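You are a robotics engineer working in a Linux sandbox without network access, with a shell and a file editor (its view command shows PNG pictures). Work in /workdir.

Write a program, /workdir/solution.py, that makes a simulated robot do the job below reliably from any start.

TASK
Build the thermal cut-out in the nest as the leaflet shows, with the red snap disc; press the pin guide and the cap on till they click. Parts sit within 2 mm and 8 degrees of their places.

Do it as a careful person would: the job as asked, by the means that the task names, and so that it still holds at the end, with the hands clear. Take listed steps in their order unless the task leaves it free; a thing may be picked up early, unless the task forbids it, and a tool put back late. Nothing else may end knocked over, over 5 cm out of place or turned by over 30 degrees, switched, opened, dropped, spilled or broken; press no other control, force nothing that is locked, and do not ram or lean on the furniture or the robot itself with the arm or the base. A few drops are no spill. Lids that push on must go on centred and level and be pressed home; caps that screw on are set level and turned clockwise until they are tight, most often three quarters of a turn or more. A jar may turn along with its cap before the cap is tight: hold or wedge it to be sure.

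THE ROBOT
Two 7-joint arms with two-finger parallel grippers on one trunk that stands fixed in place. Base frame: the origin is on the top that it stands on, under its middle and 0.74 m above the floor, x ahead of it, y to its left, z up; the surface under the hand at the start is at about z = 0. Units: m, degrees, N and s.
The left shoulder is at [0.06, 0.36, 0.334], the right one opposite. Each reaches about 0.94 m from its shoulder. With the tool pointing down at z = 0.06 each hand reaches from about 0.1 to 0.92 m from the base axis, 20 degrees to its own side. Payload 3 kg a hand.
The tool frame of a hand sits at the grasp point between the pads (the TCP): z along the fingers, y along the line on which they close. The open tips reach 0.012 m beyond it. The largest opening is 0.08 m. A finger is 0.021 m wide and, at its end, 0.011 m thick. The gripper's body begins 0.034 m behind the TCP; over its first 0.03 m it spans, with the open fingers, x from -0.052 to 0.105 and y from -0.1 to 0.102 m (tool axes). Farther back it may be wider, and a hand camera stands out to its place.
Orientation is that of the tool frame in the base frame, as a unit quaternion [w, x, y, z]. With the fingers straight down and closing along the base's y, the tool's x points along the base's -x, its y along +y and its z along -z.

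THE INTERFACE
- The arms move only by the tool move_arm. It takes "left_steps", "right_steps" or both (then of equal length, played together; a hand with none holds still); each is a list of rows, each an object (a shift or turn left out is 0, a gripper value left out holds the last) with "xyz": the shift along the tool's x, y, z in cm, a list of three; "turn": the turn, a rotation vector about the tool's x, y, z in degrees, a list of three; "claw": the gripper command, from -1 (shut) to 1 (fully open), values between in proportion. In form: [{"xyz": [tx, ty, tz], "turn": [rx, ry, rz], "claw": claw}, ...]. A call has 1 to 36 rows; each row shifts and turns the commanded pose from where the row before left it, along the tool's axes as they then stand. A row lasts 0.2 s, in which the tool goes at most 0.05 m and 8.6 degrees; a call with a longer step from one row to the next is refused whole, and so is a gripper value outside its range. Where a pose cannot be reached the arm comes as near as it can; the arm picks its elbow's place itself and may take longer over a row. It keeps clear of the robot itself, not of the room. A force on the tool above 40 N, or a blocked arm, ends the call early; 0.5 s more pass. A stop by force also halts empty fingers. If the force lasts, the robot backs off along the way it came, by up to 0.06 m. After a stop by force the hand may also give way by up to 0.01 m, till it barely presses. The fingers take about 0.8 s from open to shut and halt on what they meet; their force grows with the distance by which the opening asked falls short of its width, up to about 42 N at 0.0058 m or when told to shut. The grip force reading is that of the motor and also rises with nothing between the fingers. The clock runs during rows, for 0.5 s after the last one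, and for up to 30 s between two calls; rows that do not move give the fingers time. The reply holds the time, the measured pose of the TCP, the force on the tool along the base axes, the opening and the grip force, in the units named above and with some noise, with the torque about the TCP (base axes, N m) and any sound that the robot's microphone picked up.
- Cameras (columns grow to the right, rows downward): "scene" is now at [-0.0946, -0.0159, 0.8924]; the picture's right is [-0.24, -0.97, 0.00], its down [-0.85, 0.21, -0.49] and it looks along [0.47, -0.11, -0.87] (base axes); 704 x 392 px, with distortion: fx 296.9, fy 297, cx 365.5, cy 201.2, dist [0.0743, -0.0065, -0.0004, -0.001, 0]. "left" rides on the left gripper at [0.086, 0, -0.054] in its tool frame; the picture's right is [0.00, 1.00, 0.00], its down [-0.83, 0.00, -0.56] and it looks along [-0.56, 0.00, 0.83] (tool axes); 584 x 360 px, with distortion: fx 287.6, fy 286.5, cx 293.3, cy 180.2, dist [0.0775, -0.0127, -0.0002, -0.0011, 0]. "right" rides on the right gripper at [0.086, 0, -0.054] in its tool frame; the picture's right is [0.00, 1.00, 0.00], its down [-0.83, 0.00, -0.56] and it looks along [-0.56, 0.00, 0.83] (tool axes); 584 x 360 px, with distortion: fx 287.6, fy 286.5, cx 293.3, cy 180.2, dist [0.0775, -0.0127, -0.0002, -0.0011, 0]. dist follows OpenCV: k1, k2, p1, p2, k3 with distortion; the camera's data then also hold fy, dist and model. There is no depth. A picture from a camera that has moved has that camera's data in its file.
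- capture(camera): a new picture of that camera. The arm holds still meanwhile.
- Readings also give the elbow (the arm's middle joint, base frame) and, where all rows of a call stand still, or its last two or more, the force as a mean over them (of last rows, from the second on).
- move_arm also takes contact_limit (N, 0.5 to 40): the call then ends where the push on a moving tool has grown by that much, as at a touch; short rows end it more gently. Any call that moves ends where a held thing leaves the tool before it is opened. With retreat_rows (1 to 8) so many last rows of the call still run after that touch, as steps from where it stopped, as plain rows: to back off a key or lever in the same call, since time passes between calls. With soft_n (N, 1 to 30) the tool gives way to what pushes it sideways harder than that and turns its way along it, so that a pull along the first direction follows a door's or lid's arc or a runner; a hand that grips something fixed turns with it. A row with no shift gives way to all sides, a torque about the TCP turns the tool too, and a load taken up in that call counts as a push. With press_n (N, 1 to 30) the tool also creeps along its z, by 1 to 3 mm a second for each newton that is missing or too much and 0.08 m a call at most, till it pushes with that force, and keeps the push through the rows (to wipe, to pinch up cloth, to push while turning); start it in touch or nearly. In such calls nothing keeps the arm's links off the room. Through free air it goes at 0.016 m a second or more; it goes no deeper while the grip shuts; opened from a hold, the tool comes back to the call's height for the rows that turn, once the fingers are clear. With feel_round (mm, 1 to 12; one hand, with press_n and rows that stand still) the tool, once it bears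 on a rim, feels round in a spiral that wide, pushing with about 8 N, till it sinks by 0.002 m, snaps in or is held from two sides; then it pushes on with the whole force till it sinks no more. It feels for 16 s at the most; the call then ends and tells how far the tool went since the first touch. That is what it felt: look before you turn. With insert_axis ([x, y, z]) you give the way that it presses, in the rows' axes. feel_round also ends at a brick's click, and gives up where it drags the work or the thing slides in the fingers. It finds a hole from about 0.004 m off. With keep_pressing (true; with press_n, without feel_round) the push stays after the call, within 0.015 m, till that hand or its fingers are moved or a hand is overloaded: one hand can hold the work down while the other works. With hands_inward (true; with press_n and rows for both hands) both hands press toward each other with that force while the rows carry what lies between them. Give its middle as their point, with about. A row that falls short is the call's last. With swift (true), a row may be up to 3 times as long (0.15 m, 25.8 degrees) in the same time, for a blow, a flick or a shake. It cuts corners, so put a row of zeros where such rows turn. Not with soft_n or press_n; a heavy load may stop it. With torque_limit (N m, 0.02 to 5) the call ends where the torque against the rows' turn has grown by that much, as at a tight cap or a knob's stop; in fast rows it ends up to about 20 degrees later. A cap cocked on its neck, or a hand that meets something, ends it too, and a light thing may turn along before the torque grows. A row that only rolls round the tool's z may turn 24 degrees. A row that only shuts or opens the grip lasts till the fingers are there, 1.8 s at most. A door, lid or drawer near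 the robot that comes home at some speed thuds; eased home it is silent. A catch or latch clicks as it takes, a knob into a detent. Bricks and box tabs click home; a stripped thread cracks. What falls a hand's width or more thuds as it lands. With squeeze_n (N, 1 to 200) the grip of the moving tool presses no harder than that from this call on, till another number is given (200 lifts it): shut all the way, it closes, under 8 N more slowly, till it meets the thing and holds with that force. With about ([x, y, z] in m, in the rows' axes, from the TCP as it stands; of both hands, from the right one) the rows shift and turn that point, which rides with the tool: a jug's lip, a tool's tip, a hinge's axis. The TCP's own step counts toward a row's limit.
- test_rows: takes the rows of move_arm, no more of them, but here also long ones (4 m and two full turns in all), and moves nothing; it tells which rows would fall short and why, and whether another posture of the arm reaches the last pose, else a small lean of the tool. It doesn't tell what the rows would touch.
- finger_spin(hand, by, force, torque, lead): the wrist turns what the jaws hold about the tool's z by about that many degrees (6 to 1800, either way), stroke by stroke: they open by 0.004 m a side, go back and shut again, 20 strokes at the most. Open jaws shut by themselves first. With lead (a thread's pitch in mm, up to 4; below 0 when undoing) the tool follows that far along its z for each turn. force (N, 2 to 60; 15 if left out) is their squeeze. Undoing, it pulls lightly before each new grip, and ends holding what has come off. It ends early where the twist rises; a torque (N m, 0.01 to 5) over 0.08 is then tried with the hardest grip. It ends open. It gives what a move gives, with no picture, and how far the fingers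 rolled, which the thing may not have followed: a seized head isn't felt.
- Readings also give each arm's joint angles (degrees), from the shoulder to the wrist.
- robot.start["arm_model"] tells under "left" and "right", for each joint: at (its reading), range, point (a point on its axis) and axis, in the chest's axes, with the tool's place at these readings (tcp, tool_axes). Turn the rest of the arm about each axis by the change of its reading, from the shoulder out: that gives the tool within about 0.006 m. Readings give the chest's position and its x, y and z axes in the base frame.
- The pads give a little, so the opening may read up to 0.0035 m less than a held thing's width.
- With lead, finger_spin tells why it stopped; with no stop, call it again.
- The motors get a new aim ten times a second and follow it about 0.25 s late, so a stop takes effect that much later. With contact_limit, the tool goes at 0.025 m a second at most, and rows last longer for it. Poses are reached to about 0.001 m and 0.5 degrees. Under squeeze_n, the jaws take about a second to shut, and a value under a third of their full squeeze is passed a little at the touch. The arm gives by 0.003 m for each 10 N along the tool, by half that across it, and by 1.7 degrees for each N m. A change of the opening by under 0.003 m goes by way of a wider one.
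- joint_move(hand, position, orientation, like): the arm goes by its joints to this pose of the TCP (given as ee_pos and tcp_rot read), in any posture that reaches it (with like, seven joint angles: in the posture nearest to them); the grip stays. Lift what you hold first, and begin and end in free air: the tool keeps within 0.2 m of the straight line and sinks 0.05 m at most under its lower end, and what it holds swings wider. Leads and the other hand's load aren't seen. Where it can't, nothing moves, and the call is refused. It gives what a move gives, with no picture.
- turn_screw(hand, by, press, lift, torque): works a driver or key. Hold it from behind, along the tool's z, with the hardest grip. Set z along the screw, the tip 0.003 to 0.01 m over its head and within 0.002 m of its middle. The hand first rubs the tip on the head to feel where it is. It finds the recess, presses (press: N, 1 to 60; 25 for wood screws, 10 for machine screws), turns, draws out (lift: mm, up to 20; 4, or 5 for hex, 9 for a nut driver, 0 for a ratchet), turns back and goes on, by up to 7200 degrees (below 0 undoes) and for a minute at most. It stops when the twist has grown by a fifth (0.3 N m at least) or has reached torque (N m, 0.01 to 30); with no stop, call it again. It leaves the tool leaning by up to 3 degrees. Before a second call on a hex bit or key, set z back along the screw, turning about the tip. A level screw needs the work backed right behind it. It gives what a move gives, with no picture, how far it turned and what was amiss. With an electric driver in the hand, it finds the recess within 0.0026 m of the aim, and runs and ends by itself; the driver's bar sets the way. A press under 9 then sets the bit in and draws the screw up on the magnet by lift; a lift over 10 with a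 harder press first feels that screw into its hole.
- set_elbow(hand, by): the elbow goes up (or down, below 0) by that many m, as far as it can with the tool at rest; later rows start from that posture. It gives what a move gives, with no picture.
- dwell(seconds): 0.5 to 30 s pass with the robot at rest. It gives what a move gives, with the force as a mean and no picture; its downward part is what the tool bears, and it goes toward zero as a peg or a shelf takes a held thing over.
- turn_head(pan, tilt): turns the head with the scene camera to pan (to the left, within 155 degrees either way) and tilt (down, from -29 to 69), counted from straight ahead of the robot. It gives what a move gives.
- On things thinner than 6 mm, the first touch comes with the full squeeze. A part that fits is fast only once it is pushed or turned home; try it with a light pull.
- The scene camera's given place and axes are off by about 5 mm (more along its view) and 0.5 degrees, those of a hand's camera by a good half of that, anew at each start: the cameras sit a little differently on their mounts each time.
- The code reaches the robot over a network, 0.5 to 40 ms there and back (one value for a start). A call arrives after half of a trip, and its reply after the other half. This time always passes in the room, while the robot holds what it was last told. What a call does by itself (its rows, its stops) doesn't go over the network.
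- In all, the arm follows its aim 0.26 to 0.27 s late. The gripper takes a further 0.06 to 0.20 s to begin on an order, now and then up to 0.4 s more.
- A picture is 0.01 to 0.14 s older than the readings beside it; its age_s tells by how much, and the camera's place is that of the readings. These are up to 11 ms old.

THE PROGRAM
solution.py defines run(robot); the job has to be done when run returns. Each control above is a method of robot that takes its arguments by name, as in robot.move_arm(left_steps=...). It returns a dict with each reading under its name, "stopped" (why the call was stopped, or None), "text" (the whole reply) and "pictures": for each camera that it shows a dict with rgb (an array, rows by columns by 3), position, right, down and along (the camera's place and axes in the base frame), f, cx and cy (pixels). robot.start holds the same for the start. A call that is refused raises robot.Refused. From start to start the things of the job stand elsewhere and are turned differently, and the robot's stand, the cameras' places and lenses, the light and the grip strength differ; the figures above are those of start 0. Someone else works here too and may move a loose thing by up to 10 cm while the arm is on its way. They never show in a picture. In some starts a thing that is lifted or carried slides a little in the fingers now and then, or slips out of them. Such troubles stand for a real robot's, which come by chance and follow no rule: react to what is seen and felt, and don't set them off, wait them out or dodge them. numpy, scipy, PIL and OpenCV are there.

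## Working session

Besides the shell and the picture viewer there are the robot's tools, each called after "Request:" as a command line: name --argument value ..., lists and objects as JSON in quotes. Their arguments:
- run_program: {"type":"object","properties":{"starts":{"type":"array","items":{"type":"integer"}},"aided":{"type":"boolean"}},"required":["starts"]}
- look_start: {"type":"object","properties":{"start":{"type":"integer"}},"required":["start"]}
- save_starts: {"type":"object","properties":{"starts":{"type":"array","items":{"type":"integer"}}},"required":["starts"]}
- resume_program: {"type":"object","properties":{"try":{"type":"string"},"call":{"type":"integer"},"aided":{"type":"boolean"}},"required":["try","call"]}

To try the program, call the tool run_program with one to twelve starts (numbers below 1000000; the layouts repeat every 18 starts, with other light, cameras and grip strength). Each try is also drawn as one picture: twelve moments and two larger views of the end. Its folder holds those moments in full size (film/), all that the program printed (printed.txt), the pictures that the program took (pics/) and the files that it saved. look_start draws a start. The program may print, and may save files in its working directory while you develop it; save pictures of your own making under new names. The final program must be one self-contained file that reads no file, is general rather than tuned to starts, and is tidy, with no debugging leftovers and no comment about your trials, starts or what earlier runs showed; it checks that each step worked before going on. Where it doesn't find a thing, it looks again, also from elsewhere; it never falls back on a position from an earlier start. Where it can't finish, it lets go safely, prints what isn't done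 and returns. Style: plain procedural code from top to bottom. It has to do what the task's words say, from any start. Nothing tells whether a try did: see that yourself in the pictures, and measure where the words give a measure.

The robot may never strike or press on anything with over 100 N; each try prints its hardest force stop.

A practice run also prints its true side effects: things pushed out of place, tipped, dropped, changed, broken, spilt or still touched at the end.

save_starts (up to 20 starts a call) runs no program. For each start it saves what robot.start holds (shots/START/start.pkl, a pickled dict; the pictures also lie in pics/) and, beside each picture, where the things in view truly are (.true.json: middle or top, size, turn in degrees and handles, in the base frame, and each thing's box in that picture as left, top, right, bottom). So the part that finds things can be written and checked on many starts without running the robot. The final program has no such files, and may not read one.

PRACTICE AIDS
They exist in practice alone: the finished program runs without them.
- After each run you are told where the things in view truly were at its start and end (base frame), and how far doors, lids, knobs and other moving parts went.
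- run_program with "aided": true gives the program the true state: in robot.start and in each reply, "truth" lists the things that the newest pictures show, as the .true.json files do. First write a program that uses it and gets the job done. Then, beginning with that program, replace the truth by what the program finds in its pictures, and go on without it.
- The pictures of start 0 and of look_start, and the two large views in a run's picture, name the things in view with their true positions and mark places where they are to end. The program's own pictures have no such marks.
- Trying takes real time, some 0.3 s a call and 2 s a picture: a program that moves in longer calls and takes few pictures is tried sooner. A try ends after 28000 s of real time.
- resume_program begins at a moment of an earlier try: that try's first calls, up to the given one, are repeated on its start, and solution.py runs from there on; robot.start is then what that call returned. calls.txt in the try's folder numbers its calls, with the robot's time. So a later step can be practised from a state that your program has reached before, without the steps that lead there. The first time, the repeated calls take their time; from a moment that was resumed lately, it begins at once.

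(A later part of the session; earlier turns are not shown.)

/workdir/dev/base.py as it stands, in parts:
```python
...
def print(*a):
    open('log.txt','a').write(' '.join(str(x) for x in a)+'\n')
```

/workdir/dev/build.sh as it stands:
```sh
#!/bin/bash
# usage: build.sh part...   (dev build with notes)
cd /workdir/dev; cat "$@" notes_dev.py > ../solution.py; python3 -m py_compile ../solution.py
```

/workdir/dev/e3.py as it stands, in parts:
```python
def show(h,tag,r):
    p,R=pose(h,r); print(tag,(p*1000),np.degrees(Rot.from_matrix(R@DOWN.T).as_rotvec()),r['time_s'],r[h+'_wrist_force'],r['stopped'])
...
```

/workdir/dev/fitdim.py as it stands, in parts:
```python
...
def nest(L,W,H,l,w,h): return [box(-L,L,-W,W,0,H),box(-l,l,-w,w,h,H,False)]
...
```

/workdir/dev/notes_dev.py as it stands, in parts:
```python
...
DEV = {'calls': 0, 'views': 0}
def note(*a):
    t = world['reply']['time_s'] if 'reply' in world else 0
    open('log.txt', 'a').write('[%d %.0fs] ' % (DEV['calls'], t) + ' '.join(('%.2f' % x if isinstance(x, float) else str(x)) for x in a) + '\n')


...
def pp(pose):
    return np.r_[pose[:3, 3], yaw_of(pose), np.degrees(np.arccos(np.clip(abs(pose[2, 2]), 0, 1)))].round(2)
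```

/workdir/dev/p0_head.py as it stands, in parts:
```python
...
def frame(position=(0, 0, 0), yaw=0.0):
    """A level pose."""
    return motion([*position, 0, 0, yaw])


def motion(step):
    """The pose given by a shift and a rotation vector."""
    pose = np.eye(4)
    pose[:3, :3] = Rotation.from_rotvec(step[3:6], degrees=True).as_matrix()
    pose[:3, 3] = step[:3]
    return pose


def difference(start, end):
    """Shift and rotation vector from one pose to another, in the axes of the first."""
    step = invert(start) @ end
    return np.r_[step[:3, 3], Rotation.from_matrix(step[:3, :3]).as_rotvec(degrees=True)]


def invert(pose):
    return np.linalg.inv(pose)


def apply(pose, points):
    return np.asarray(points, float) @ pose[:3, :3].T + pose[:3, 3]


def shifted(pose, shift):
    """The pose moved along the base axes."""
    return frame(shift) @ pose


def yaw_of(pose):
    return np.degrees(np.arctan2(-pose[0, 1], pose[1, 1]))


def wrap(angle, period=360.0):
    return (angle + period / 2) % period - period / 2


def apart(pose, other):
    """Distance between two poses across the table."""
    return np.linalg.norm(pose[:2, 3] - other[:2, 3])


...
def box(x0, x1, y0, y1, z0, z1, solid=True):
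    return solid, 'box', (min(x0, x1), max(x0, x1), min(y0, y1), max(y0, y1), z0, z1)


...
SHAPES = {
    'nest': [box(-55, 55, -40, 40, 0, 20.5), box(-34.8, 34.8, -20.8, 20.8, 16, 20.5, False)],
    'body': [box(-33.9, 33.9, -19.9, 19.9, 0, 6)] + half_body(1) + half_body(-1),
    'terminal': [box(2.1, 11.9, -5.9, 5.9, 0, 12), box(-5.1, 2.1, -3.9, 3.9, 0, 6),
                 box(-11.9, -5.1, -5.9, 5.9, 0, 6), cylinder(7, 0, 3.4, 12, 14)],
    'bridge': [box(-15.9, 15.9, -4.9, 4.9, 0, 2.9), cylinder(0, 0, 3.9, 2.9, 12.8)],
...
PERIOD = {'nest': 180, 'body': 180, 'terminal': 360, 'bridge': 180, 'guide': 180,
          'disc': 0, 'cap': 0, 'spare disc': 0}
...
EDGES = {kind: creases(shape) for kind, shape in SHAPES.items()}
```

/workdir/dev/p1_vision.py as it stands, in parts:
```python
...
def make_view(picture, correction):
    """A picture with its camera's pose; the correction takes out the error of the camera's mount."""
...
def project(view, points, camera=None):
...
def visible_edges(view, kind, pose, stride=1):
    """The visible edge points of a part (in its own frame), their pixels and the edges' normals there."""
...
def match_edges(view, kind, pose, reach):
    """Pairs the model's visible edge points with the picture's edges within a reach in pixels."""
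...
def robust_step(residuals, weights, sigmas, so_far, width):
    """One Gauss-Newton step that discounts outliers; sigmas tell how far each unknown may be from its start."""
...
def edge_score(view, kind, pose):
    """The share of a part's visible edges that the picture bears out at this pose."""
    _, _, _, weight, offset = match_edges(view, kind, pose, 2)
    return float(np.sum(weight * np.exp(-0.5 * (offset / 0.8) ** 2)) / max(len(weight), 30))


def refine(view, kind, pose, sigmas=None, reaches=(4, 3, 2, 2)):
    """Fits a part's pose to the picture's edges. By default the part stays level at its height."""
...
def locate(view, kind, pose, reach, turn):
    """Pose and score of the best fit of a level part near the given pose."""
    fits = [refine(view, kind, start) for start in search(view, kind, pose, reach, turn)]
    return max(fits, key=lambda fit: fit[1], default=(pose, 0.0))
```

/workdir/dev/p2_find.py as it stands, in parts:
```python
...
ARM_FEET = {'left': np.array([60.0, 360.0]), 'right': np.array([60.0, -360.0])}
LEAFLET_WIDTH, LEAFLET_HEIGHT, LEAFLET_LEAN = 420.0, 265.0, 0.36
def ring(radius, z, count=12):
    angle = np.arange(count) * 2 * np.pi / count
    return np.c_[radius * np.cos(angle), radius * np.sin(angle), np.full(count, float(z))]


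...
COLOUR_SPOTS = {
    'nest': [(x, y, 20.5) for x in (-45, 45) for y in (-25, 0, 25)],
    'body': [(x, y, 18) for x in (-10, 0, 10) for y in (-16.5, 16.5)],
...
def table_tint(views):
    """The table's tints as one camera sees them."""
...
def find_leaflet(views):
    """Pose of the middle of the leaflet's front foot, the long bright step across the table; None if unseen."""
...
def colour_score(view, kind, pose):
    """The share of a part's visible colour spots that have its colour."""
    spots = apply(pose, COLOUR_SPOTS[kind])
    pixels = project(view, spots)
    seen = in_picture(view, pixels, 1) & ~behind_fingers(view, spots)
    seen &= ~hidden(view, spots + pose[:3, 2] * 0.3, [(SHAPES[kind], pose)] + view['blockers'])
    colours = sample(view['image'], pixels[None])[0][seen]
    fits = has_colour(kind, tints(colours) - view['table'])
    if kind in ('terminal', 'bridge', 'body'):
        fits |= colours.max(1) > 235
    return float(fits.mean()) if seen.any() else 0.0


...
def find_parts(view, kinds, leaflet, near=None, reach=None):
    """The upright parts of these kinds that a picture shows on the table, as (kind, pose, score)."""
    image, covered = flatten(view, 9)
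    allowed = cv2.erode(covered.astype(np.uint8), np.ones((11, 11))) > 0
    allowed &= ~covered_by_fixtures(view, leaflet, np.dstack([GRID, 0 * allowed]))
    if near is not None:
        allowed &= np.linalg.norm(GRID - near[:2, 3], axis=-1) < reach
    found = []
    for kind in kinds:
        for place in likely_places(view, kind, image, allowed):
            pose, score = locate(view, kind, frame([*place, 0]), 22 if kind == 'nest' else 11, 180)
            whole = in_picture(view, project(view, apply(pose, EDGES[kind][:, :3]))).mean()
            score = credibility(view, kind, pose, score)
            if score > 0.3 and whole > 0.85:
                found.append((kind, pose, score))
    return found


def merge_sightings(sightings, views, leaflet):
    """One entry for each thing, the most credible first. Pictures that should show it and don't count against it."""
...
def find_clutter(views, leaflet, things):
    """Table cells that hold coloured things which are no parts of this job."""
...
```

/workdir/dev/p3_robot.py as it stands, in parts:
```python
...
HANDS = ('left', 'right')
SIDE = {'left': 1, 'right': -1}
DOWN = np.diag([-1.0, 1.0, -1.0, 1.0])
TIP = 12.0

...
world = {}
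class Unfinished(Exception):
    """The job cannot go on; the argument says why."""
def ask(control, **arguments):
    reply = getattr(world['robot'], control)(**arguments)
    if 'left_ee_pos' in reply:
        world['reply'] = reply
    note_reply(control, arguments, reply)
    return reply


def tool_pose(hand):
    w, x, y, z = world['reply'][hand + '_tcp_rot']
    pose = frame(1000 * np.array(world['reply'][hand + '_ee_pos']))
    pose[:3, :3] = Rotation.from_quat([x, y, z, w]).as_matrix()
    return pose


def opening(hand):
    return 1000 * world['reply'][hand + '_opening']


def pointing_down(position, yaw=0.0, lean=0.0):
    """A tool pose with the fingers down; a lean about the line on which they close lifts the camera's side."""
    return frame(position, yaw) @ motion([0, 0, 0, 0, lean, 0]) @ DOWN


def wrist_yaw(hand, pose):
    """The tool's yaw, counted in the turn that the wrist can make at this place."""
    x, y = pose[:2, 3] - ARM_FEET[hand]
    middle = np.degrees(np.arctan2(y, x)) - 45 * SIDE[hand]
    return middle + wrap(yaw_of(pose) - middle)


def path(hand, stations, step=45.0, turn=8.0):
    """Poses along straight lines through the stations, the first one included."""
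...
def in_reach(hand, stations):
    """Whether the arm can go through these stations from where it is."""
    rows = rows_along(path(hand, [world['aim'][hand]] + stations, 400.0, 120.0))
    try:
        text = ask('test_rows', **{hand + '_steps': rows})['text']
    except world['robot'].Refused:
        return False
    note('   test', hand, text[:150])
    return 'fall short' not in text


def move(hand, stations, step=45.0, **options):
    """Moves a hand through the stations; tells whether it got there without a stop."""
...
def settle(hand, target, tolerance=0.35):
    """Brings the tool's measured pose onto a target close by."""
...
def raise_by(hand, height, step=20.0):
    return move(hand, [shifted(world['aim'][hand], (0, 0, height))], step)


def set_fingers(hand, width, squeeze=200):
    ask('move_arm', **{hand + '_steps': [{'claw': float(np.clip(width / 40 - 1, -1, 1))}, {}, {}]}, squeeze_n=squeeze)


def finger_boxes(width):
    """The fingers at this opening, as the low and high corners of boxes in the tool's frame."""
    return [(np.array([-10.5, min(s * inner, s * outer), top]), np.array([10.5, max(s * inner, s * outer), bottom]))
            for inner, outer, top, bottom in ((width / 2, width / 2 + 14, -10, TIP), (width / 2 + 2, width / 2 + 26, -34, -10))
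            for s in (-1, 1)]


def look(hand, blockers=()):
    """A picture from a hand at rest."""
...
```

```bash
cd /workdir
python3 - <<'E'
s=open('dev/p0_head.py').read()
s=s.replace("[box(-55, 55, -40, 40, 0, 20.5), box(-34.8, 34.8, -20.8, 20.8, 16, 20.5, False)]","[box(-55, 55, -40, 40, 0, 21), box(-34.8, 34.8, -20.8, 20.8, 16, 21, False)]")
open('dev/p0_head.py','w').write(s)
s=open('dev/p2_find.py').read()
s=s.replace("(x, y, 20.5) for x","(x, y, 21) for x")
s=s.replace("22 if kind == 'nest' else 11, 180)","24 if kind in ('nest', 'body') else 11, 180)")
s=s.replace("""    if kind in ('terminal', 'bridge', 'body'):
        fits |= colours.max(1) > 235
""","""    if kind == 'body' or kind in ('terminal', 'bridge') and fits.any():
        fits |= colours.max(1) > 235
""")
open('dev/p2_find.py','w').write(s)
s=open('dev/p3_robot.py').read()
s=s.replace("TIP = 12.0","TIP = 12.1")
open('dev/p3_robot.py','w').write(s)
E
cat > dev/p4_routes.py <<'E'


# ---------------------------------------------------------------- keeping clear of things

HAND_BOXES = [(np.array([-52, -102, -64]), np.array([105, 102, -34])),
              (np.array([-60, -104, -220]), np.array([112, 104, -64]))]


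def obstacles(without=None):
    """Points on all that stands on the table."""
    clouds = [apply(thing['pose'], EDGES[thing['kind']][::2, :3])
              for thing in world['loose'] + world['built'] if thing is not without]
    if world['built']:
        clouds.append(apply(world['built'][0]['pose'], [(x, y, 4) for x in (-72, -63, 63, 72) for y in range(-12, 13, 4)]))
    if world['leaflet'] is not None:
        face = [(LEAFLET_LEAN * z - 4, y, z) for z in np.linspace(0, LEAFLET_HEIGHT, 34)
                for y in np.linspace(-LEAFLET_WIDTH / 2 - 16, LEAFLET_WIDTH / 2 + 16, 46)]
        clouds.append(apply(world['leaflet'], face))
    clouds += [np.c_[world['clutter'], np.full(len(world['clutter']), z)] for z in (5, 30, 55, 80)]
    return np.vstack(clouds)


def clearance(tool, width, points):
    """How near the hand, with its fingers at this opening, comes to any of the points."""
    local = apply(invert(tool), points)
    return min(np.linalg.norm(local - local.clip(low, high), axis=1).min(initial=99.0)
               for low, high in finger_boxes(width) + HAND_BOXES)


def at_height(pose, z):
    return shifted(pose, (0, 0, z - pose[2, 3]))


def routes(hand, start, end, without=None):
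    """Lists of stations that lead up, across and down to the end with the hand clear of everything."""
    points = obstacles(without)
    top = max([24.0] + [apply(thing['pose'], EDGES[thing['kind']][:, :3])[:, 2].max() for thing in world['built']])
    aside = np.array([min(start[0, 3], end[0, 3], 300), (start[1, 3] + end[1, 3]) / 2])
    aside[0] = max(aside[0], 240)
    for height in (top + 32, 170, 330):
        up, over = (at_height(pose, max(height, pose[2, 3])) for pose in (start, end))
        ways = [[up, over]]
        for place in (start[:2, 3], end[:2, 3], aside):
            via = [*place, max(up[2, 3], over[2, 3])]
            ways.append([up, shifted(up, via - up[:3, 3]), shifted(over, via - over[:3, 3]), over])
        for way in ways:
            if all(clearance(pose, 60, points) > 12 for pose in path(hand, way, 25.0, 12.0)):
                yield way + [end]


def travel(hand, end, without=None):
    """Takes a hand to a pose by a clear route that the arm can follow; tells whether it got there."""
    for way in routes(hand, world['aim'][hand], end, without):
        if in_reach(hand, way):
            return move(hand, way)
    return False


def parking_pose(hand):
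    return pointing_down((360, 420 * SIDE[hand], 330))


def park(hand):
    if not np.allclose(world['aim'][hand], parking_pose(hand)) and not travel(hand, parking_pose(hand)):
        move(hand, [at_height(world['aim'][hand], 330)])
        travel(hand, parking_pose(hand))


def make_room_for(hand):
    park(HANDS[1 - HANDS.index(hand)])


# ---------------------------------------------------------------- surveying the table

# Tool places, yaws and leans from which the left hand surveys the table; the right one takes their mirror images.
# The later rounds are for things that the first doesn't show.
SURVEY_ROUNDS = [[((395, 170, 295), 0, 25), ((231, 160, 287), 0, 34)],
                 [((490, 330, 310), 0, 34), ((400, 20, 300), 0, 34), ((260, 120, 295), -70, 10)],
                 [((300, 60, 300), -120, 5), ((350, 300, 300), -20, 34), ((470, 180, 305), 0, 30)]]


def survey_pictures(hand, spots):
    make_room_for(hand)
    set_fingers(hand, 0)
    views = []
    for (x, y, z), yaw, lean in spots:
        if travel(hand, pointing_down((x, y * SIDE[hand], z), yaw * SIDE[hand], lean)):
            views.append(look(hand))
    if views and hand not in world['table']:
        world['table'][hand] = table_tint(views)
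        for view in views:
            view['table'] = world['table'][hand]
    return views


def overlap(thing, other):
    """Whether the middle of one thing lies within the outline of another."""
    return any((np.abs(apply(invert(a['pose']), b['pose'][:3, 3])[:2]) < EDGES[a['kind']][:, :2].max(0) + 6).all()
               for a, b in ((thing, other), (other, thing)))


def choose_things(candidates, wanted):
    """The most credible candidates for the wanted kinds; those near the nest are preferred."""
    def merit(thing):
        far = world['built'] and apart(thing['pose'], world['built'][0]['pose']) > 340
        doubted = any(kind == thing['kind'] and apart(pose, thing['pose']) < 12 for kind, pose in world['mistaken'])
        return thing['credit'] * (0.6 if far else 1.0) * (0.6 if doubted else 1.0)

    chosen = []
    for thing in sorted(candidates, key=merit, reverse=True):
        count = sum(other['kind'] == thing['kind'] for other in chosen)
        if count < wanted.count(thing['kind']) and merit(thing) > 0.3:
            if not any(overlap(thing, other) for other in chosen + world['built'][:1]):
                chosen.append(thing)
    return chosen


def survey(wanted):
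    """Looks over the table, from more and more places, till it has found things of all the wanted kinds."""
    views, sightings = [], []
    for spots in SURVEY_ROUNDS:
        new = [view for hand in HANDS for view in survey_pictures(hand, spots)]
        views += new
        leaflet = find_leaflet(views)
        world['leaflet'] = world['leaflet'] if leaflet is None else leaflet
        sightings += [found for view in new for found in find_parts(view, set(wanted), world['leaflet'])]
        things = choose_things(merge_sightings(sightings, views, world['leaflet']), wanted)
        note('survey', [(t['kind'], pp(t['pose'])[[0, 1, 3]].round().tolist(), round(t['credit'], 2)) for t in things])
        if sum(thing['kind'] != 'spare disc' for thing in things) == len(wanted) - wanted.count('spare disc'):
            break
    if world['built']:
        world['clutter'] = find_clutter(views, world['leaflet'], things + world['built'])
    return things


def fit_camera(views, nest):
    """Fits the error of a camera's mount and the nest's pose to pictures of the empty nest."""
    free = np.eye(6)[[0, 1, 5]]
    sigmas, total = np.array([3, 3, 4, 0.4, 0.4, 0.4, 30, 30, 30.0]), np.zeros(9)
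    fits = [locate(view, 'nest', nest, 16, 4)[0] for view in views]
    for reach in (3, 3, 3, 2, 2):
        matches = [match_edges(view, 'nest', pose, reach) for view, pose in zip(views, fits)]

        def residuals(step):
            mount, pose = motion((total + step)[:6]), nest @ motion((total + step)[6:] @ free)
            return np.concatenate([((project(view, apply(pose, points), view['given'] @ mount) - targets) * normals).sum(1)
                                   for view, (points, targets, normals, _, _) in zip(views, matches)])

        width = 0.25 * reach if total.any() else 5.0
        total = total + robust_step(residuals, np.concatenate([m[3] for m in matches]) / 3, sigmas, total, width)
        fits = [nest @ motion(total[6:] @ free)] * len(views)
        for view in views:
            view['camera'] = view['given'] @ motion(total[:6])
    return total[:6], fits[0], min(edge_score(view, 'nest', fits[0]) for view in views)


def calibrate(hand, nest):
    """Looks at the nest from several sides to learn how the hand's camera really sits."""
    make_room_for(hand)
    set_fingers(hand, 80)
    outward = nest['pose'][:2, 3] - ARM_FEET[hand]
    middle = np.degrees(np.arctan2(outward[1], outward[0])) - 45 * SIDE[hand]
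    views = []
    for turn, offset in ((-120, (10, 30, 110)), (-40, (-20, -60, 180)), (40, (10, 20, 80)), (120, (-30, 50, 140))):
        yaw = middle + turn * SIDE[hand]
        place = apply(frame(nest['pose'][:3, 3], yaw), offset)
        for extra in (0, 40, 80):
            if travel(hand, pointing_down(place + [*(extra * outward / np.linalg.norm(outward)), extra], yaw)):
                views.append(look(hand))
                break
    if len(views) < 2:
        raise Unfinished(f'the {hand} hand cannot look at the nest')
    world['correction'][hand], nest['pose'], score = fit_camera(views, nest['pose'])
    note('calibrated', hand, len(views), world['correction'][hand], pp(nest['pose']), score)
    if score < 0.3:
        raise Unfinished(f'the {hand} camera does not show the nest clearly')
E
cat > dev/p5_task.py <<'E'


# ---------------------------------------------------------------- picking a part up

ORDER = ['body', 'terminal', 'terminal', 'bridge', 'guide', 'disc', 'cap']

# For each part: the fingertips' place on it, and the turns and widths at which it can be gripped.
GRIPS = {
    'body': ((0, 0, 8), [(0, 40), (180, 40), (90, 46), (270, 46)]),
    'terminal': ((12.8, 0, 2), [(0, 12), (180, 12)]),
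    'bridge': ((0, 0, 7), [(turn, 8) for turn in range(0, 360, 15)]),
    'guide': ((0, 0, 3.5), [(0, 40), (180, 40), (90, 46), (270, 46)]),
    'disc': ((0, 0, 5), [(turn, 30) for turn in range(0, 360, 15)]),
    'cap': ((0, 0, 3), [(turn, 41) for turn in range(0, 360, 15)]),
}

# For each part: the part that carries it, its seat on that one, and how far above the seat it meets its guides.
SEATS = {
    'body': ('nest', (0, 0, 16), 5), 'terminal': ('body', (21.5, 0, 6), 12), 'bridge': ('body', (0, 0, 12), 6),
    'guide': ('body', (0, 0, 18), 5), 'disc': ('guide', (0, 0, 8), 4.5), 'cap': ('guide', (0, 0, 8), 8),
}


def carrier_of(kind):
    return next(thing for thing in world['built'] if thing['kind'] == SEATS[kind][0])


def free_seats(kind):
    """The poses, on the part that carries it, which a part may take."""
    seats = [frame(yaw=turn) @ frame(SEATS[kind][1]) for turn in range(0, 360, 180 if PERIOD[kind] else 30)]
    taken = [thing['pose'] for thing in world['built'] if thing['kind'] == kind]
    return [seat for seat in seats if all(apart(carrier_of(kind)['pose'] @ seat, pose) > 10 for pose in taken)]


def strain(hand, tool):
    """A cost that grows as a pose nears the limits of the arm's reach or of its wrist."""
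    x, y = tool[:2, 3] - ARM_FEET[hand]
    radius, roll = np.hypot(x, y), abs(wrist_yaw(hand, tool) - np.degrees(np.arctan2(y, x)) + 45 * SIDE[hand])
    return max(320 - radius, 0) / 30 + max(radius - 600, 0) / 60 + roll / 150 + max(roll - 140, 0) / 5


def grip_options(thing):
    """Ways to take a loose part straight to a seat, the best first."""
    kind, points, options = thing['kind'], obstacles(thing), []
    tips, turns = GRIPS[kind]
    for turn, width in turns:
        grip = pointing_down(np.add(tips, (0, 0, TIP)), turn)
        tool = thing['pose'] @ grip
        room = min(clearance(tool, width + extra, points) for extra in (0, 10))
        for seat in free_seats(kind) if room > 1.5 else []:
            placed = carrier_of(kind)['pose'] @ seat @ grip
            if clearance(placed, width + 5, points) > 0.4:
                for hand in HANDS:
                    cost = 12 / room + strain(hand, tool) + strain(hand, placed) + (turn % 180 > 0) * bool(PERIOD[kind])
                    options.append({'hand': hand, 'grip': grip, 'width': width, 'seat': seat, 'cost': cost})
    return sorted(options, key=lambda option: option['cost'])


def plan_grip(thing):
    """The best way to take a loose part to a seat that an arm can really follow; None if there is none."""
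    for hand in dict.fromkeys(option['hand'] for option in grip_options(thing)):
        make_room_for(hand)
        for option in [option for option in grip_options(thing) if option['hand'] == hand][:16]:
            tool = thing['pose'] @ option['grip']
            placed = carrier_of(thing['kind'])['pose'] @ option['seat'] @ option['grip']
            there = next((way for way in routes(hand, world['aim'][hand], tool, thing) if in_reach(hand, way)), None)
            if there and any(in_reach(hand, there + way) for way in routes(hand, tool, placed, thing)):
                note('plan', thing['kind'], hand, 'grip yaw', yaw_of(tool), 'place yaw', yaw_of(placed), 'cost', option['cost'])
                return option
    return None


def blockers(things):
    return [(SHAPES[thing['kind']], thing['pose']) for thing in things]


def update_loose(view, thing):
    """Renews the places of a part and its neighbours from a picture; tells whether the part was seen."""
    kinds = {other['kind'] for other in world['loose']}
    sightings = [{'kind': kind, 'pose': pose, 'credit': score}
                 for kind, pose, score in find_parts(view, kinds, world['leaflet'], thing['pose'], 150)]
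    sightings = choose_things(sightings, [other['kind'] for other in world['loose']])
    pairs = [(apart(other['pose'], sighting['pose']), i, j) for i, other in enumerate(world['loose'])
             for j, sighting in enumerate(sightings) if other['kind'] == sighting['kind']]
    renewed, used = set(), set()
    for distance, i, j in sorted(pairs):
        if distance < 120 and i not in renewed and j not in used:
            renewed.add(i)
            used.add(j)
            other, pose = world['loose'][i], sightings[j]['pose']
            note('   seen', other['kind'], pp(pose), 'moved', distance, 'score', sightings[j]['credit'])
            other['pose'] = nearest_turn(other['kind'], pose, other['pose'])
    return any(world['loose'][i] is thing for i in renewed)


def nearest_turn(kind, pose, former):
    """Of the poses in which a part looks the same, the one turned most like the former."""
    turn = wrap(yaw_of(pose) - yaw_of(former))
    return pose @ frame(yaw=(wrap(turn, PERIOD[kind]) if PERIOD[kind] else 0) - turn)


def pick_up(thing, option):
    """Grips a loose part; returns its pose in the tool's frame, or None if it has to be planned anew."""
    hand, kind, planned = option['hand'], thing['kind'], thing['pose']
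    set_fingers(hand, option['width'] + 10)
    if not travel(hand, at_height(planned @ option['grip'], 130)):
        return None
    if not update_loose(look(hand), thing):
        world['mistaken'].append((kind, planned))
        world['loose'] = [other for other in world['loose'] if other is not thing]
        return None
    change = difference(planned, thing['pose'])
    if np.linalg.norm(change[:2]) > 6 or abs(change[5]) > 8:
        return None
    height = EDGES[kind][:, 2].max() + 6 - GRIPS[kind][0][2]
    move(hand, [shifted(thing['pose'] @ option['grip'], (0, 0, height + 15))])
    move(hand, [shifted(thing['pose'] @ option['grip'], (0, 0, height))], 5.0, contact_limit=4)
    view = look(hand, blockers(world['built']))
    pose, score = locate(view, kind, thing['pose'], 4, 6)
    note('hover', kind, pp(pose), difference(thing['pose'], pose), score)
    if score < 0.3:
        return None
    thing['pose'] = pose
    tool = pose @ option['grip']
    settle(hand, shifted(tool, (0, 0, height)), 0.5)
    if not move(hand, [tool], 3.0, contact_limit=3):
        raise_by(hand, height + 10)
        return None
    settle(hand, tool)
    set_fingers(hand, 0)
    view = look(hand, blockers(world['built']))
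    pose, score = locate(view, kind, thing['pose'], 2, 3)
    held = invert(view['tool']) @ pose
    note('gripped', kind, 'opening', opening(hand), 'in hand', difference(invert(option['grip']), held), score, world['reply'][hand + '_wrist_force'])
    note('   free fit', difference(pose, refine(view, kind, pose, (3, 3, 3, 5, 5, 5))[0]))
    if not -4 < opening(hand) - option['width'] < 2 or score < 0.25:
        set_fingers(hand, option['width'] + 10)
        raise_by(hand, height + 10)
        return None
    world['loose'] = [other for other in world['loose'] if other is not thing]
    return held


# ---------------------------------------------------------------- putting a part in

def put_in(kind, option, held):
    hand, carrier, depth = option['hand'], carrier_of(kind), SEATS[kind][2]
    above = (0, 0, depth + 4)
    if not travel(hand, shifted(carrier['pose'] @ option['seat'] @ invert(held), (0, 0, depth + 12))):
        raise Unfinished('carrying failed')
    move(hand, [shifted(carrier['pose'] @ option['seat'] @ invert(held), above)], 3.0, contact_limit=3)
    view = look(hand, blockers(world['built']))
    pose, score = refine(view, kind, view['tool'] @ held)
    note('held', kind, 'opening', opening(hand), difference(view['tool'] @ held, pose), score)
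    note('   free fit', difference(pose, refine(view, kind, pose, (3, 3, 3, 5, 5, 5))[0]))
    held = invert(view['tool']) @ pose
    view['blockers'] = blockers([thing for thing in world['built'] if thing is not carrier]) + [(SHAPES[kind], pose)]
    pose, score = refine(view, carrier['kind'], carrier['pose'], (0.5, 0.5, 0, 0, 0, 0.5))
    note('carrier', difference(carrier['pose'], pose), score)
    seat = pose @ option['seat']
    for offset in [(0, 0, 0), (0, 0, 0)] + list(ring(0.8, 0, 6)):
        tool = shifted(seat, offset) @ invert(held)
        settle(hand, shifted(tool, (0, 0, depth + 1.5)), 0.3)
        move(hand, [shifted(tool, (0, 0, -1.5))], 1.0, contact_limit=3)
        miss = difference(seat, tool_pose(hand) @ held)
        note('lowered', miss, world['reply'][hand + '_wrist_force'])
        if miss[2] < (0.7 if kind not in ('guide', 'cap') else depth - 1.5):
            break
    if kind in ('guide', 'cap'):
        for force in (8, 15, 22, 30):
            reply = ask('move_arm', **{hand + '_steps': [{}] * 10}, press_n=force)
            note('pressed', force, difference(seat, tool_pose(hand) @ held), reply[hand + '_wrist_force'], [line for line in reply['text'].split('\n') if 'click' in line])
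            if 'click' in reply['text']:
                break
        world['aim'][hand] = tool_pose(hand)
    set_fingers(hand, option['width'] + 6)
    raise_by(hand, 30, 10.0)
    set_fingers(hand, 80)
    view = look(hand, blockers(world['built']))
    pose, score = refine(view, kind, seat)
    note('placed', kind, pp(pose), difference(seat, pose), score)
    note('   free fit', difference(pose, refine(view, kind, pose, (3, 3, 3, 5, 5, 5))[0]))
    world['built'].append({'kind': kind, 'pose': pose})


def run(robot):
    world.update(robot=robot, reply=robot.start, table={}, correction={hand: np.zeros(6) for hand in HANDS},
                 loose=[], built=[], mistaken=[], leaflet=None, clutter=np.zeros((0, 2)))
    world['aim'] = {hand: tool_pose(hand) for hand in HANDS}
    for hand in HANDS:
        move(hand, [at_height(world['aim'][hand], max(330, world['aim'][hand][2, 3]))])
    world['built'] = survey(['nest'])
    for hand in HANDS:
        calibrate(hand, world['built'][0])
    for done, kind in enumerate(ORDER):
        for _ in range(6):
            things = [thing for thing in world['loose'] if thing['kind'] == kind]
            if not things:
                world['loose'] = survey(ORDER[done:] + ['spare disc'])
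                continue
            thing = things[0]
            option = plan_grip(thing)
            if option is None:
                note('no grip')
                return
            held = pick_up(thing, option)
            if held is not None:
                put_in(kind, option, held)
                break
    for hand in HANDS:
        park(hand)
E
sed -i "s/    note('   test', hand, text\[:150\])/    note_test(hand, text)/" dev/p3_robot.py
cat >> dev/notes_dev.py <<'E'


def note_test(hand, text):
    if 'every row' not in text:
        note('   test', hand, text[:170])
E
cat > dev/b.sh <<'E'
#!/bin/bash
/workdir/dev/build.sh p0_head.py p1_vision.py p2_find.py p3_robot.py p4_routes.py p5_task.py
E
chmod +x dev/b.sh; dev/b.sh
```

```text
(no output)
```

Request:
run_program --starts '[0]' --aided true

```text
start 0: the program ran to its end; ended at 244 s after 185 calls; force stops 0; side effects: none; picture: runs/011_start0/film.png
truly, at the start (base frame, m): ceramic body middle [0.28, 0.079, 0.012], turned -107.0 degrees; terminal block middle [0.367, -0.186, 0.007], turned 148.0 degrees; terminal block middle [0.184, -0.17, 0.007], turned -118.0 degrees; contact bridge middle [0.222, -0.082, 0.007], turned -82.0 degrees; red snap disc middle [0.43, -0.005, 0.004], turned 122.0 degrees; pin guide middle [0.431, -0.342, 0.006], turned 84.0 degrees; sensing cap middle [0.448, -0.07, 0.006], turned 169.0 degrees; leaflet middle [0.622, -0.176, 0.133], turned -88.0 degrees; blue snap disc middle [0.42, -0.18, 0.004], turned 90.0 degrees; thumb nut middle [0.44, 0.26, 0.008], turned 90.0 degrees; thumb nut middle [0.38, 0.26, 0.008], turned 90.0 degrees; brass spacer middle [0.44, 0.33, 0.006], turned -90.0 degrees; cartridge heater middle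 [0.308, 0.258, 0.03], turned -90.0 degrees; dial thermometer middle [0.308, 0.32, 0.041], turned -90.0 degrees; brass spacer middle [0.38, 0.33, 0.006], turned -90.0 degrees; ceramic stand-off middle [0.44, 0.395, 0.01], turned -90.0 degrees
truly, at the end (base frame, m): ceramic body middle [0.3, -0.14, 0.028], turned -90.0 degrees; terminal block middle [0.367, -0.186, 0.007], turned 148.0 degrees; terminal block middle [0.301, -0.161, 0.029], turned -90.0 degrees; contact bridge middle [0.222, -0.082, 0.007], turned -82.0 degrees; pin guide middle [0.431, -0.342, 0.006], turned 84.0 degrees; sensing cap middle [0.448, -0.07, 0.006], turned 169.0 degrees; blue snap disc middle [0.42, -0.18, 0.004], turned 90.0 degrees; leaflet middle [0.622, -0.176, 0.133], turned -88.0 degrees
```

```bash
cd /workdir; cat runs/011_start0/log.txt | cut -c1-260
```

```text
[24 22s] survey [('nest', [303.0, -140.0, 90.0], 0.6)]
[43 56s] calibrated left 4 [ 1.99  2.7  -2.23 -0.33  0.14  0.09] [ 300.21 -139.27    0.     89.91    0.  ] 0.61
[62 83s] calibrated right 4 [-0.79 -4.25 -1.08 -0.19  0.41 -0.16] [ 299.6  -139.97    0.     90.19    0.  ] 0.63
[84 109s] survey [('disc', [430.0, -4.0, -0.0], 0.68), ('bridge', [223.0, -81.0, 98.0], 0.68), ('cap', [448.0, -69.0, -0.0], 0.65), ('spare disc', [420.0, -179.0, -0.0], 0.63), ('body', [280.0, 81.0, 73.0], 0.63), ('terminal', [185.0, -170.0, -119.0], 0.56), (
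[86 109s] plan body right grip yaw 72.92 place yaw 90.19 cost 0.50
[91 140s]    seen body [279.28  79.18   0.    72.97   0.  ] moved 2.53 score 0.69
[95 152s] hover body [279.54  79.     0.    72.93   0.  ] [-0.1  -0.31  0.    0.    0.   -0.04] 0.68
[97 154s]    settled 2 [-0.12 -0.42  0.9  -0.07  0.09  0.08]
[106 161s]    settled 7 [ 0.2   0.63 -0.5   0.41  0.02  0.08]
[109 164s] gripped body opening 39.10 in hand [-0.12  0.27  0.4  -0.27 -0.37 -0.08] 0.56 [-0.2, -0.1, -0.2]
[109 164s]    free fit [-0.51 -0.09  0.57 -0.65 -0.4   0.06]
[114 169s] held body opening 39.10 [ 0.46  0.11  0.   -0.    0.    0.29] 0.64
[114 169s]    free fit [-0.24  0.01  0.43 -0.22 -0.31  0.01]
[114 169s] carrier [-0.09 -0.19  0.    0.    0.   -0.08] 0.71
[122 175s]    settled 7 [ 0.07  0.34  0.1  -0.11  0.04 -0.39]
[123 176s]    stopped: stopped in row 4 (right hand): the force on the tool changed by as much as was asked; the commanded pose now lies on the row's line, as far along as the tool got
[123 176s] lowered [ 0.08 -0.18  4.1  -0.11 -0.04 -0.39] [-0.4, 0.6, 0.0]
[124 177s]    settled 1 [ 0.17  0.04 -0.1  -0.11  0.04  0.26]
[125 179s]    stopped: stopped in row 8 (right hand): the force on the tool changed by as much as was asked; the commanded pose now lies on the row's line, as far along as the tool got
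[125 179s] lowered [-0.32 -0.18  0.1  -0.11 -0.04  0.26] [0.1, 0.5, 1.0]
[130 184s] placed body [ 299.82 -140.52   16.     90.3     0.  ] [-0.46 -0.03  0.    0.    0.    0.18] 0.77
[130 184s]    free fit [-0.32 -0.04  0.41 -0.16 -0.08 -0.04]
[134 188s] plan terminal left grip yaw -118.86 place yaw -89.70 cost 1.20
[139 196s]    seen terminal [ 185.24 -169.84    0.   -118.58    0.  ] moved 0.19 score 0.70
[143 205s] hover terminal [ 184.81 -170.14    0.   -118.81    0.  ] [ 0.47 -0.24  0.    0.    0.   -0.23] 0.64
[144 206s]    settled 1 [-0.04 -0.16 -0.5   0.26  0.02 -0.01]
[146 208s]    settled 1 [ 0.33  0.09 -0.3   0.26  0.02 -0.01]
[149 210s] gripped terminal opening 11.00 in hand [-0.44 -0.2   0.3  -0.26  0.02  0.04] 0.63 [-0.3, -0.3, 0.3]
[149 210s]    free fit [ 1.75 -0.08 -0.97 -0.29 -3.05  0.04]
[154 215s] held terminal opening 11.00 [-0.16  0.5  -0.    0.   -0.   -0.3 ] 0.55
[154 215s]    free fit [ 2.59 -0.16 -1.63 -0.01 -3.81  1.06]
[154 215s] carrier [ 0.41 -0.57  0.    0.    0.   -0.36] 0.62
[156 217s]    settled 2 [-0.1  -0.04  0.1  -0.09  0.14  0.13]
[157 218s]    stopped: stopped in row 3 (left hand): the force on the tool changed by as much as was asked; the commanded pose now lies on the row's line, as far along as the tool got
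[157 218s] lowered [ 0.23  0.39 11.87 -0.09 -0.15  0.13] [0.3, -0.7, 0.4]
[161 221s]    settled 4 [ 0.2  -0.04  0.1   0.15 -0.26  0.13]
[162 222s]    stopped: stopped in row 4 (left hand): the force on the tool changed by as much as was asked; the commanded pose now lies on the row's line, as far along as the tool got
[162 222s] lowered [ 0.43 -0.35 11.96  0.15  0.26  0.13] [-0.3, 0.4, 0.3]
[170 228s]    settled 7 [-0.3   0.16 -0.3   0.07 -0.02  0.21]
[171 230s]    stopped: stopped in row 4 (left hand): the force on the tool changed by as much as was asked; the commanded pose now lies on the row's line, as far along as the tool got
[171 230s] lowered [ 0.79  0.31 12.1   0.07  0.02  0.21] [0.8, 0.2, 0.9]
[179 236s]    settled 7 [-0.01  0.46 -0.1  -0.26 -0.02 -0.03]
[180 239s]    stopped: stopped in row 15 (left hand): the force on the tool changed by as much as was asked; the commanded pose now lies on the row's line, as far along as the tool got
[180 239s] lowered [-0.71  0.73  0.3  -0.09  0.02 -0.03] [0.7, 1.3, 0.7]
[185 244s] placed terminal [ 300.99 -160.96   22.    -89.78    0.  ] [-0.64  0.62  0.    0.    0.    0.28] 0.49
[185 244s]    free fit [ 0.37  0.04 -0.12  0.28 -1.61  0.24]
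[185 244s] no grip
```

```bash
cd /workdir; cat > dev/off2.py <<'E'
import pickle,glob,json,sys,time,os
for f in ('p0_head','p1_vision','p2_find','p3_robot','p4_routes','p5_task'):
    exec(compile(open(f'/workdir/dev/{f}.py').read(),f,'exec'))
np.set_printoptions(precision=2,suppress=True,linewidth=170)
def note(*a): pass
def pp(pose): return np.r_[pose[:3, 3], yaw_of(pose), np.degrees(np.arccos(np.clip(abs(pose[2, 2]), 0, 1)))].round(2)
def load(run,n):
    v=pickle.load(open(glob.glob(f'/workdir/runs/{run}*/v{n:03d}.pkl')[0],'rb'))
    v['image']=cv2.GaussianBlur(v['rgb'].astype(np.float32),(0,0),0.7); v['maps']={}
    return v
def numbers(run): return sorted(int(os.path.basename(f)[1:-4]) for f in glob.glob(f'/workdir/runs/{run}*/v*.pkl'))
def overlay(v,items,centre=None,half=(100,75),zoom=4,gamma=0.8,matches=False):
    c=project(v,(items[0][1][:3,3] if centre is None else np.array(centre,float))[None])[0]
    x0,y0=int(c[0]-half[0]),int(c[1]-half[1])
    M=np.array([[zoom,0,-x0*zoom+(zoom-1)/2],[0,zoom,-y0*zoom+(zoom-1)/2]],float)
    im=cv2.warpAffine((255*(v['rgb']/255.)**gamma).astype(np.uint8),M,(2*half[0]*zoom,2*half[1]*zoom),flags=cv2.INTER_CUBIC)
    keep=v['blockers']
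    for i,(k,p) in enumerate(items):
        v['blockers']=[(SHAPES[a],b) for j,(a,b) in enumerate(items) if j!=i]
        _,px,_=visible_edges(v,k,p)
        for q in px: cv2.circle(im,tuple(np.rint((M@[*q,1])*16).astype(int)),16,[(255,0,0),(0,255,0),(0,128,255),(255,0,255)][i%4],-1,cv2.LINE_AA,4)
    v['blockers']=keep
    return im
def save(name,ims,cols=2):
    while len(ims)%cols: ims.append(0*ims[0])
    cv2.imwrite(name,np.vstack([np.hstack(ims[i:i+cols]) for i in range(0,len(ims),cols)])[...,::-1])
E
cat > dev/t5.py <<'E'
exec(open('dev/off2.py').read())
for n in numbers('011'):
    v=load('011',n); print(n,v['hand'],difference(v['tool'],v['given']))
ims=[]
v=load('011',149); ims.append(overlay(v,[('terminal',refine(v,'terminal',frame((184.81,-170.14,0),-118.8))[0])],half=(80,60)))
v=load('011',154); held=invert(pointing_down((12.8,0,14.1),0))
p=refine(v,'terminal',v['tool']@held)[0]
ims.append(overlay(v,[('terminal',p),('body',frame((299.82,-140.52,16),90.3)),('nest',frame((299.6,-139.97,0),90.19))],half=(80,60)))
v=load('011',185); ims.append(overlay(v,[('terminal',frame((300.99,-160.96,22),-89.78)),('body',frame((299.82,-140.52,16),90.3)),('nest',frame((299.6,-139.97,0),90.19))],half=(80,60)))
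v=load('011',130); ims.append(overlay(v,[('body',frame((299.82,-140.52,16),90.3)),('nest',frame((299.6,-139.97,0),90.19))],half=(107,80),zoom=3)[:480,:640])
save('m1.png',ims)
E
python3 dev/t5.py
```

```text
9 left [ 85.6    0.49 -54.06 -26.84 -26.89  87.08]
13 left [ 85.79   0.37 -53.64 -26.98 -26.86  87.04]
20 right [ 86.54   0.13 -54.18 -26.82 -26.93  87.11]
24 right [ 86.58  -0.18 -54.05 -26.82 -26.81  87.04]
31 left [ 85.86  -0.43 -53.76 -26.71 -26.8   86.99]
35 left [ 86.44  -0.36 -53.88 -26.65 -26.75  87.14]
39 left [ 86.45   0.49 -53.59 -26.74 -26.77  87.16]
43 left [ 86.04   0.23 -53.58 -26.94 -26.8   87.06]
50 right [ 85.74   0.11 -54.31 -26.71 -26.79  87.08]
54 right [ 86.18   0.51 -53.95 -26.84 -26.84  86.97]
58 right [ 86.67   0.19 -54.22 -26.89 -26.78  87.06]
62 right [ 86.68  -0.91 -54.39 -26.83 -26.69  87.12]
69 left [ 86.1    0.29 -54.01 -26.82 -26.85  87.06]
73 left [ 85.83   0.23 -53.83 -26.96 -26.72  87.16]
80 right [ 86.76  -0.26 -54.18 -26.87 -26.85  87.08]
84 right [ 86.49  -0.17 -54.02 -26.97 -26.8   87.03]
91 right [ 86.38   0.63 -54.34 -26.86 -26.88  87.11]
95 right [ 86.66   0.32 -54.1  -26.86 -27.02  87.07]
109 right [ 86.87   0.38 -54.64 -26.77 -26.81  87.09]
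114 right [ 86.44   0.44 -54.35 -26.88 -26.9   86.98]
130 right [ 86.35   0.36 -54.26 -26.75 -26.84  87.13]
139 left [ 86.72   0.   -53.72 -26.81 -26.73  87.07]
143 left [ 86.49  -0.21 -53.82 -26.8  -26.75  87.08]
149 left [ 86.57  -0.26 -53.93 -26.67 -26.74  87.07]
154 left [ 86.63   0.17 -53.83 -26.74 -26.74  87.11]
185 left [ 86.48   0.12 -53.38 -26.79 -26.79  87.19]
```

View /workdir/m1.png

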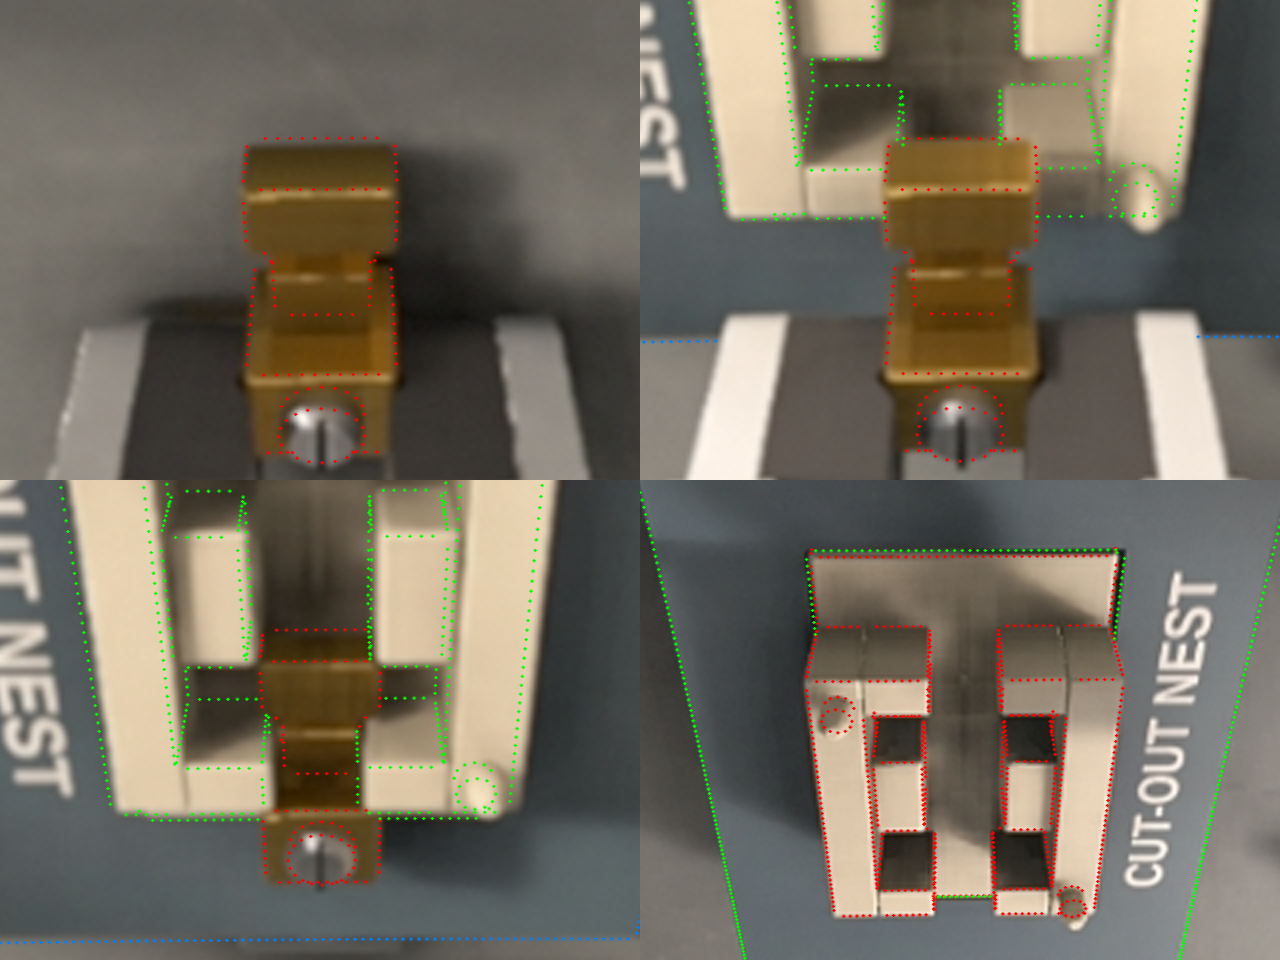

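```bash
cd /workdir; cat > dev/e7.py <<'E'

def run(robot):
    world.update(robot=robot, reply=robot.start, table={}, correction={h: np.zeros(6) for h in HANDS})
    world['aim'] = {h: tool_pose(h) for h in HANDS}
    move('left', [shifted(world['aim']['left'], (0, 0, 50)), pointing_down((360, 420, 330))])
    h = 'right'
    world['correction'][h] = np.array([-0.13, -4.05, -0.87, -0.06, 0.23, -0.16])
    move(h, [shifted(world['aim'][h], (0, 0, 40)), pointing_down((300, -140, 60), 90)])
    data = []
    def snap(tag):
        v = look(h)
        data.append((tag, DEV['calls'], world['aim'][h].copy()))
    snap('0'); snap('0')
    ask('dwell', seconds=5); snap('wait')
    def step(tag, s):
        move(h, [world['aim'][h] @ motion(s)]); snap(tag)
    for i in range(10): step('y.2', [0, .2, 0, 0, 0, 0])
    for i in range(8): step('-y.3', [0, -.3, 0, 0, 0, 0])
    for i in range(8): step('x.3', [.3, 0, 0, 0, 0, 0])
    for i in range(5): step('-x.5', [-.5, 0, 0, 0, 0, 0])
    for i in range(8): step('z2', [0, 0, 2, 0, 0, 0])
    for i in range(4): step('rz', [0, 0, 0, 0, 0, .25])
    for i in range(3):
        move(h, [shifted(world['aim'][h], (60 * (i - 1), 30, 40)), world['aim'][h]]); snap('return')
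    pickle.dump(data, open('data.pkl', 'wb'))
E
dev/build.sh p0_head.py p1_vision.py p2_find.py p3_robot.py e7.py
cat > dev/t6.py <<'E'
exec(open('dev/off2.py').read())
run=sys.argv[1]
data=pickle.load(open(glob.glob(f'runs/{run}*/data.pkl')[0],'rb'))
v=load(run,data[0][1]); nest=locate(v,'nest',frame((300,-140,0),90),4,3)[0]
mount=invert(data[0][2])@v['camera']; corr=invert(v['given'])@v['camera']
prev=None
for tag,n,aim in data:
    v=load(run,n)
    p,s=refine(v,'nest',nest,(3,3,3,.15,.15,3),(4,3,2,2,2))
    true=nest@invert(p)@v['camera']@invert(mount)
    f=lambda T: difference(aim,T)[[0,1,2,5]]
    print('%6s'%tag,'vision',f(true),'camera',f(v['camera']@invert(mount)),'reading',f(v['tool']))
E
python3 - <<'E'
import pickle,cv2,numpy as np,sys
exec(open('/workdir/dev/off.py').read())
ims=[]
for n in ('term_-32_a','term_13_a','term_58_a','term_-32_top'):
    p=pickle.load(open(f'/workdir/runs/004_start0/{n}.pkl','rb'))
    v=make_view(p,np.array([-.2,-4,-.8,0,.2,-.1]))
    c=project(v,np.array([[367,-186,6.]]))[0].astype(int)
    im=p['rgb'][c[1]-40:c[1]+40,c[0]-40:c[0]+40]
    ims.append(cv2.resize((255*(im/255.)**.7).astype(np.uint8),None,fx=5,fy=5,interpolation=cv2.INTER_LANCZOS4))
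cv2.imwrite('/workdir/m1.png',np.hstack(ims)[...,::-1])
E
```

```text
(no output)
```

Request:
run_program --starts '[0]' --aided true

```text
start 0: the program ran to its end; ended at 100 s after 147 calls; force stops 0; side effects: none; picture: runs/012_start0/film.png
truly, at the start (base frame, m): ceramic body middle [0.28, 0.079, 0.012], turned -107.0 degrees; terminal block middle [0.367, -0.186, 0.007], turned 148.0 degrees; terminal block middle [0.184, -0.17, 0.007], turned -118.0 degrees; contact bridge middle [0.222, -0.082, 0.007], turned -82.0 degrees; red snap disc middle [0.43, -0.005, 0.004], turned 122.0 degrees; pin guide middle [0.431, -0.342, 0.006], turned 84.0 degrees; sensing cap middle [0.448, -0.07, 0.006], turned 169.0 degrees; leaflet middle [0.622, -0.176, 0.133], turned -88.0 degrees; blue snap disc middle [0.42, -0.18, 0.004], turned 90.0 degrees; thumb nut middle [0.44, 0.26, 0.008], turned 90.0 degrees; thumb nut middle [0.38, 0.26, 0.008], turned 90.0 degrees; brass spacer middle [0.44, 0.33, 0.006], turned -90.0 degrees; cartridge heater middle [0.308, 0.258, 0.03], turned -90.0 degrees; dial thermometer middle [0.308, 0.32, 0.041], turned -90.0 degrees; brass spacer middle [0.38, 0.33, 0.006], turned -90.0 degrees; ceramic stand-off middle [0.44, 0.395, 0.01], turned -90.0 degrees
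truly, at the end (base frame, m): ceramic body middle [0.28, 0.079, 0.012], turned -107.0 degrees; terminal block middle [0.367, -0.186, 0.007], turned 148.0 degrees; terminal block middle [0.184, -0.17, 0.007], turned -118.0 degrees; contact bridge middle [0.222, -0.082, 0.007], turned -82.0 degrees; red snap disc middle [0.43, -0.005, 0.004], turned 122.0 degrees; sensing cap middle [0.448, -0.07, 0.006], turned 169.0 degrees; blue snap disc middle [0.42, -0.18, 0.004], turned 90.0 degrees; dial thermometer middle [0.308, 0.32, 0.041], turned -90.0 degrees; cartridge heater middle [0.308, 0.382, 0.03], turned -90.0 degrees; leaflet middle [0.622, -0.176, 0.133], turned -88.0 degrees; ceramic stand-off middle [0.38, 0.395, 0.01], turned -90.0 degrees; sample switch middle [0.252, 0.386, 0.022], turned -90.0 degrees; ceramic stand-off middle [0.44, 0.395, 0.01], turned -90.0 degrees; sample switch middle [0.252, 0.342, 0.022], turned -90.0 degrees; brass spacer middle [0.38, 0.33, 0.006], turned -90.0 degrees; finger guard middle [0.44, 0.57, 0.036], turned -90.0 degrees
```

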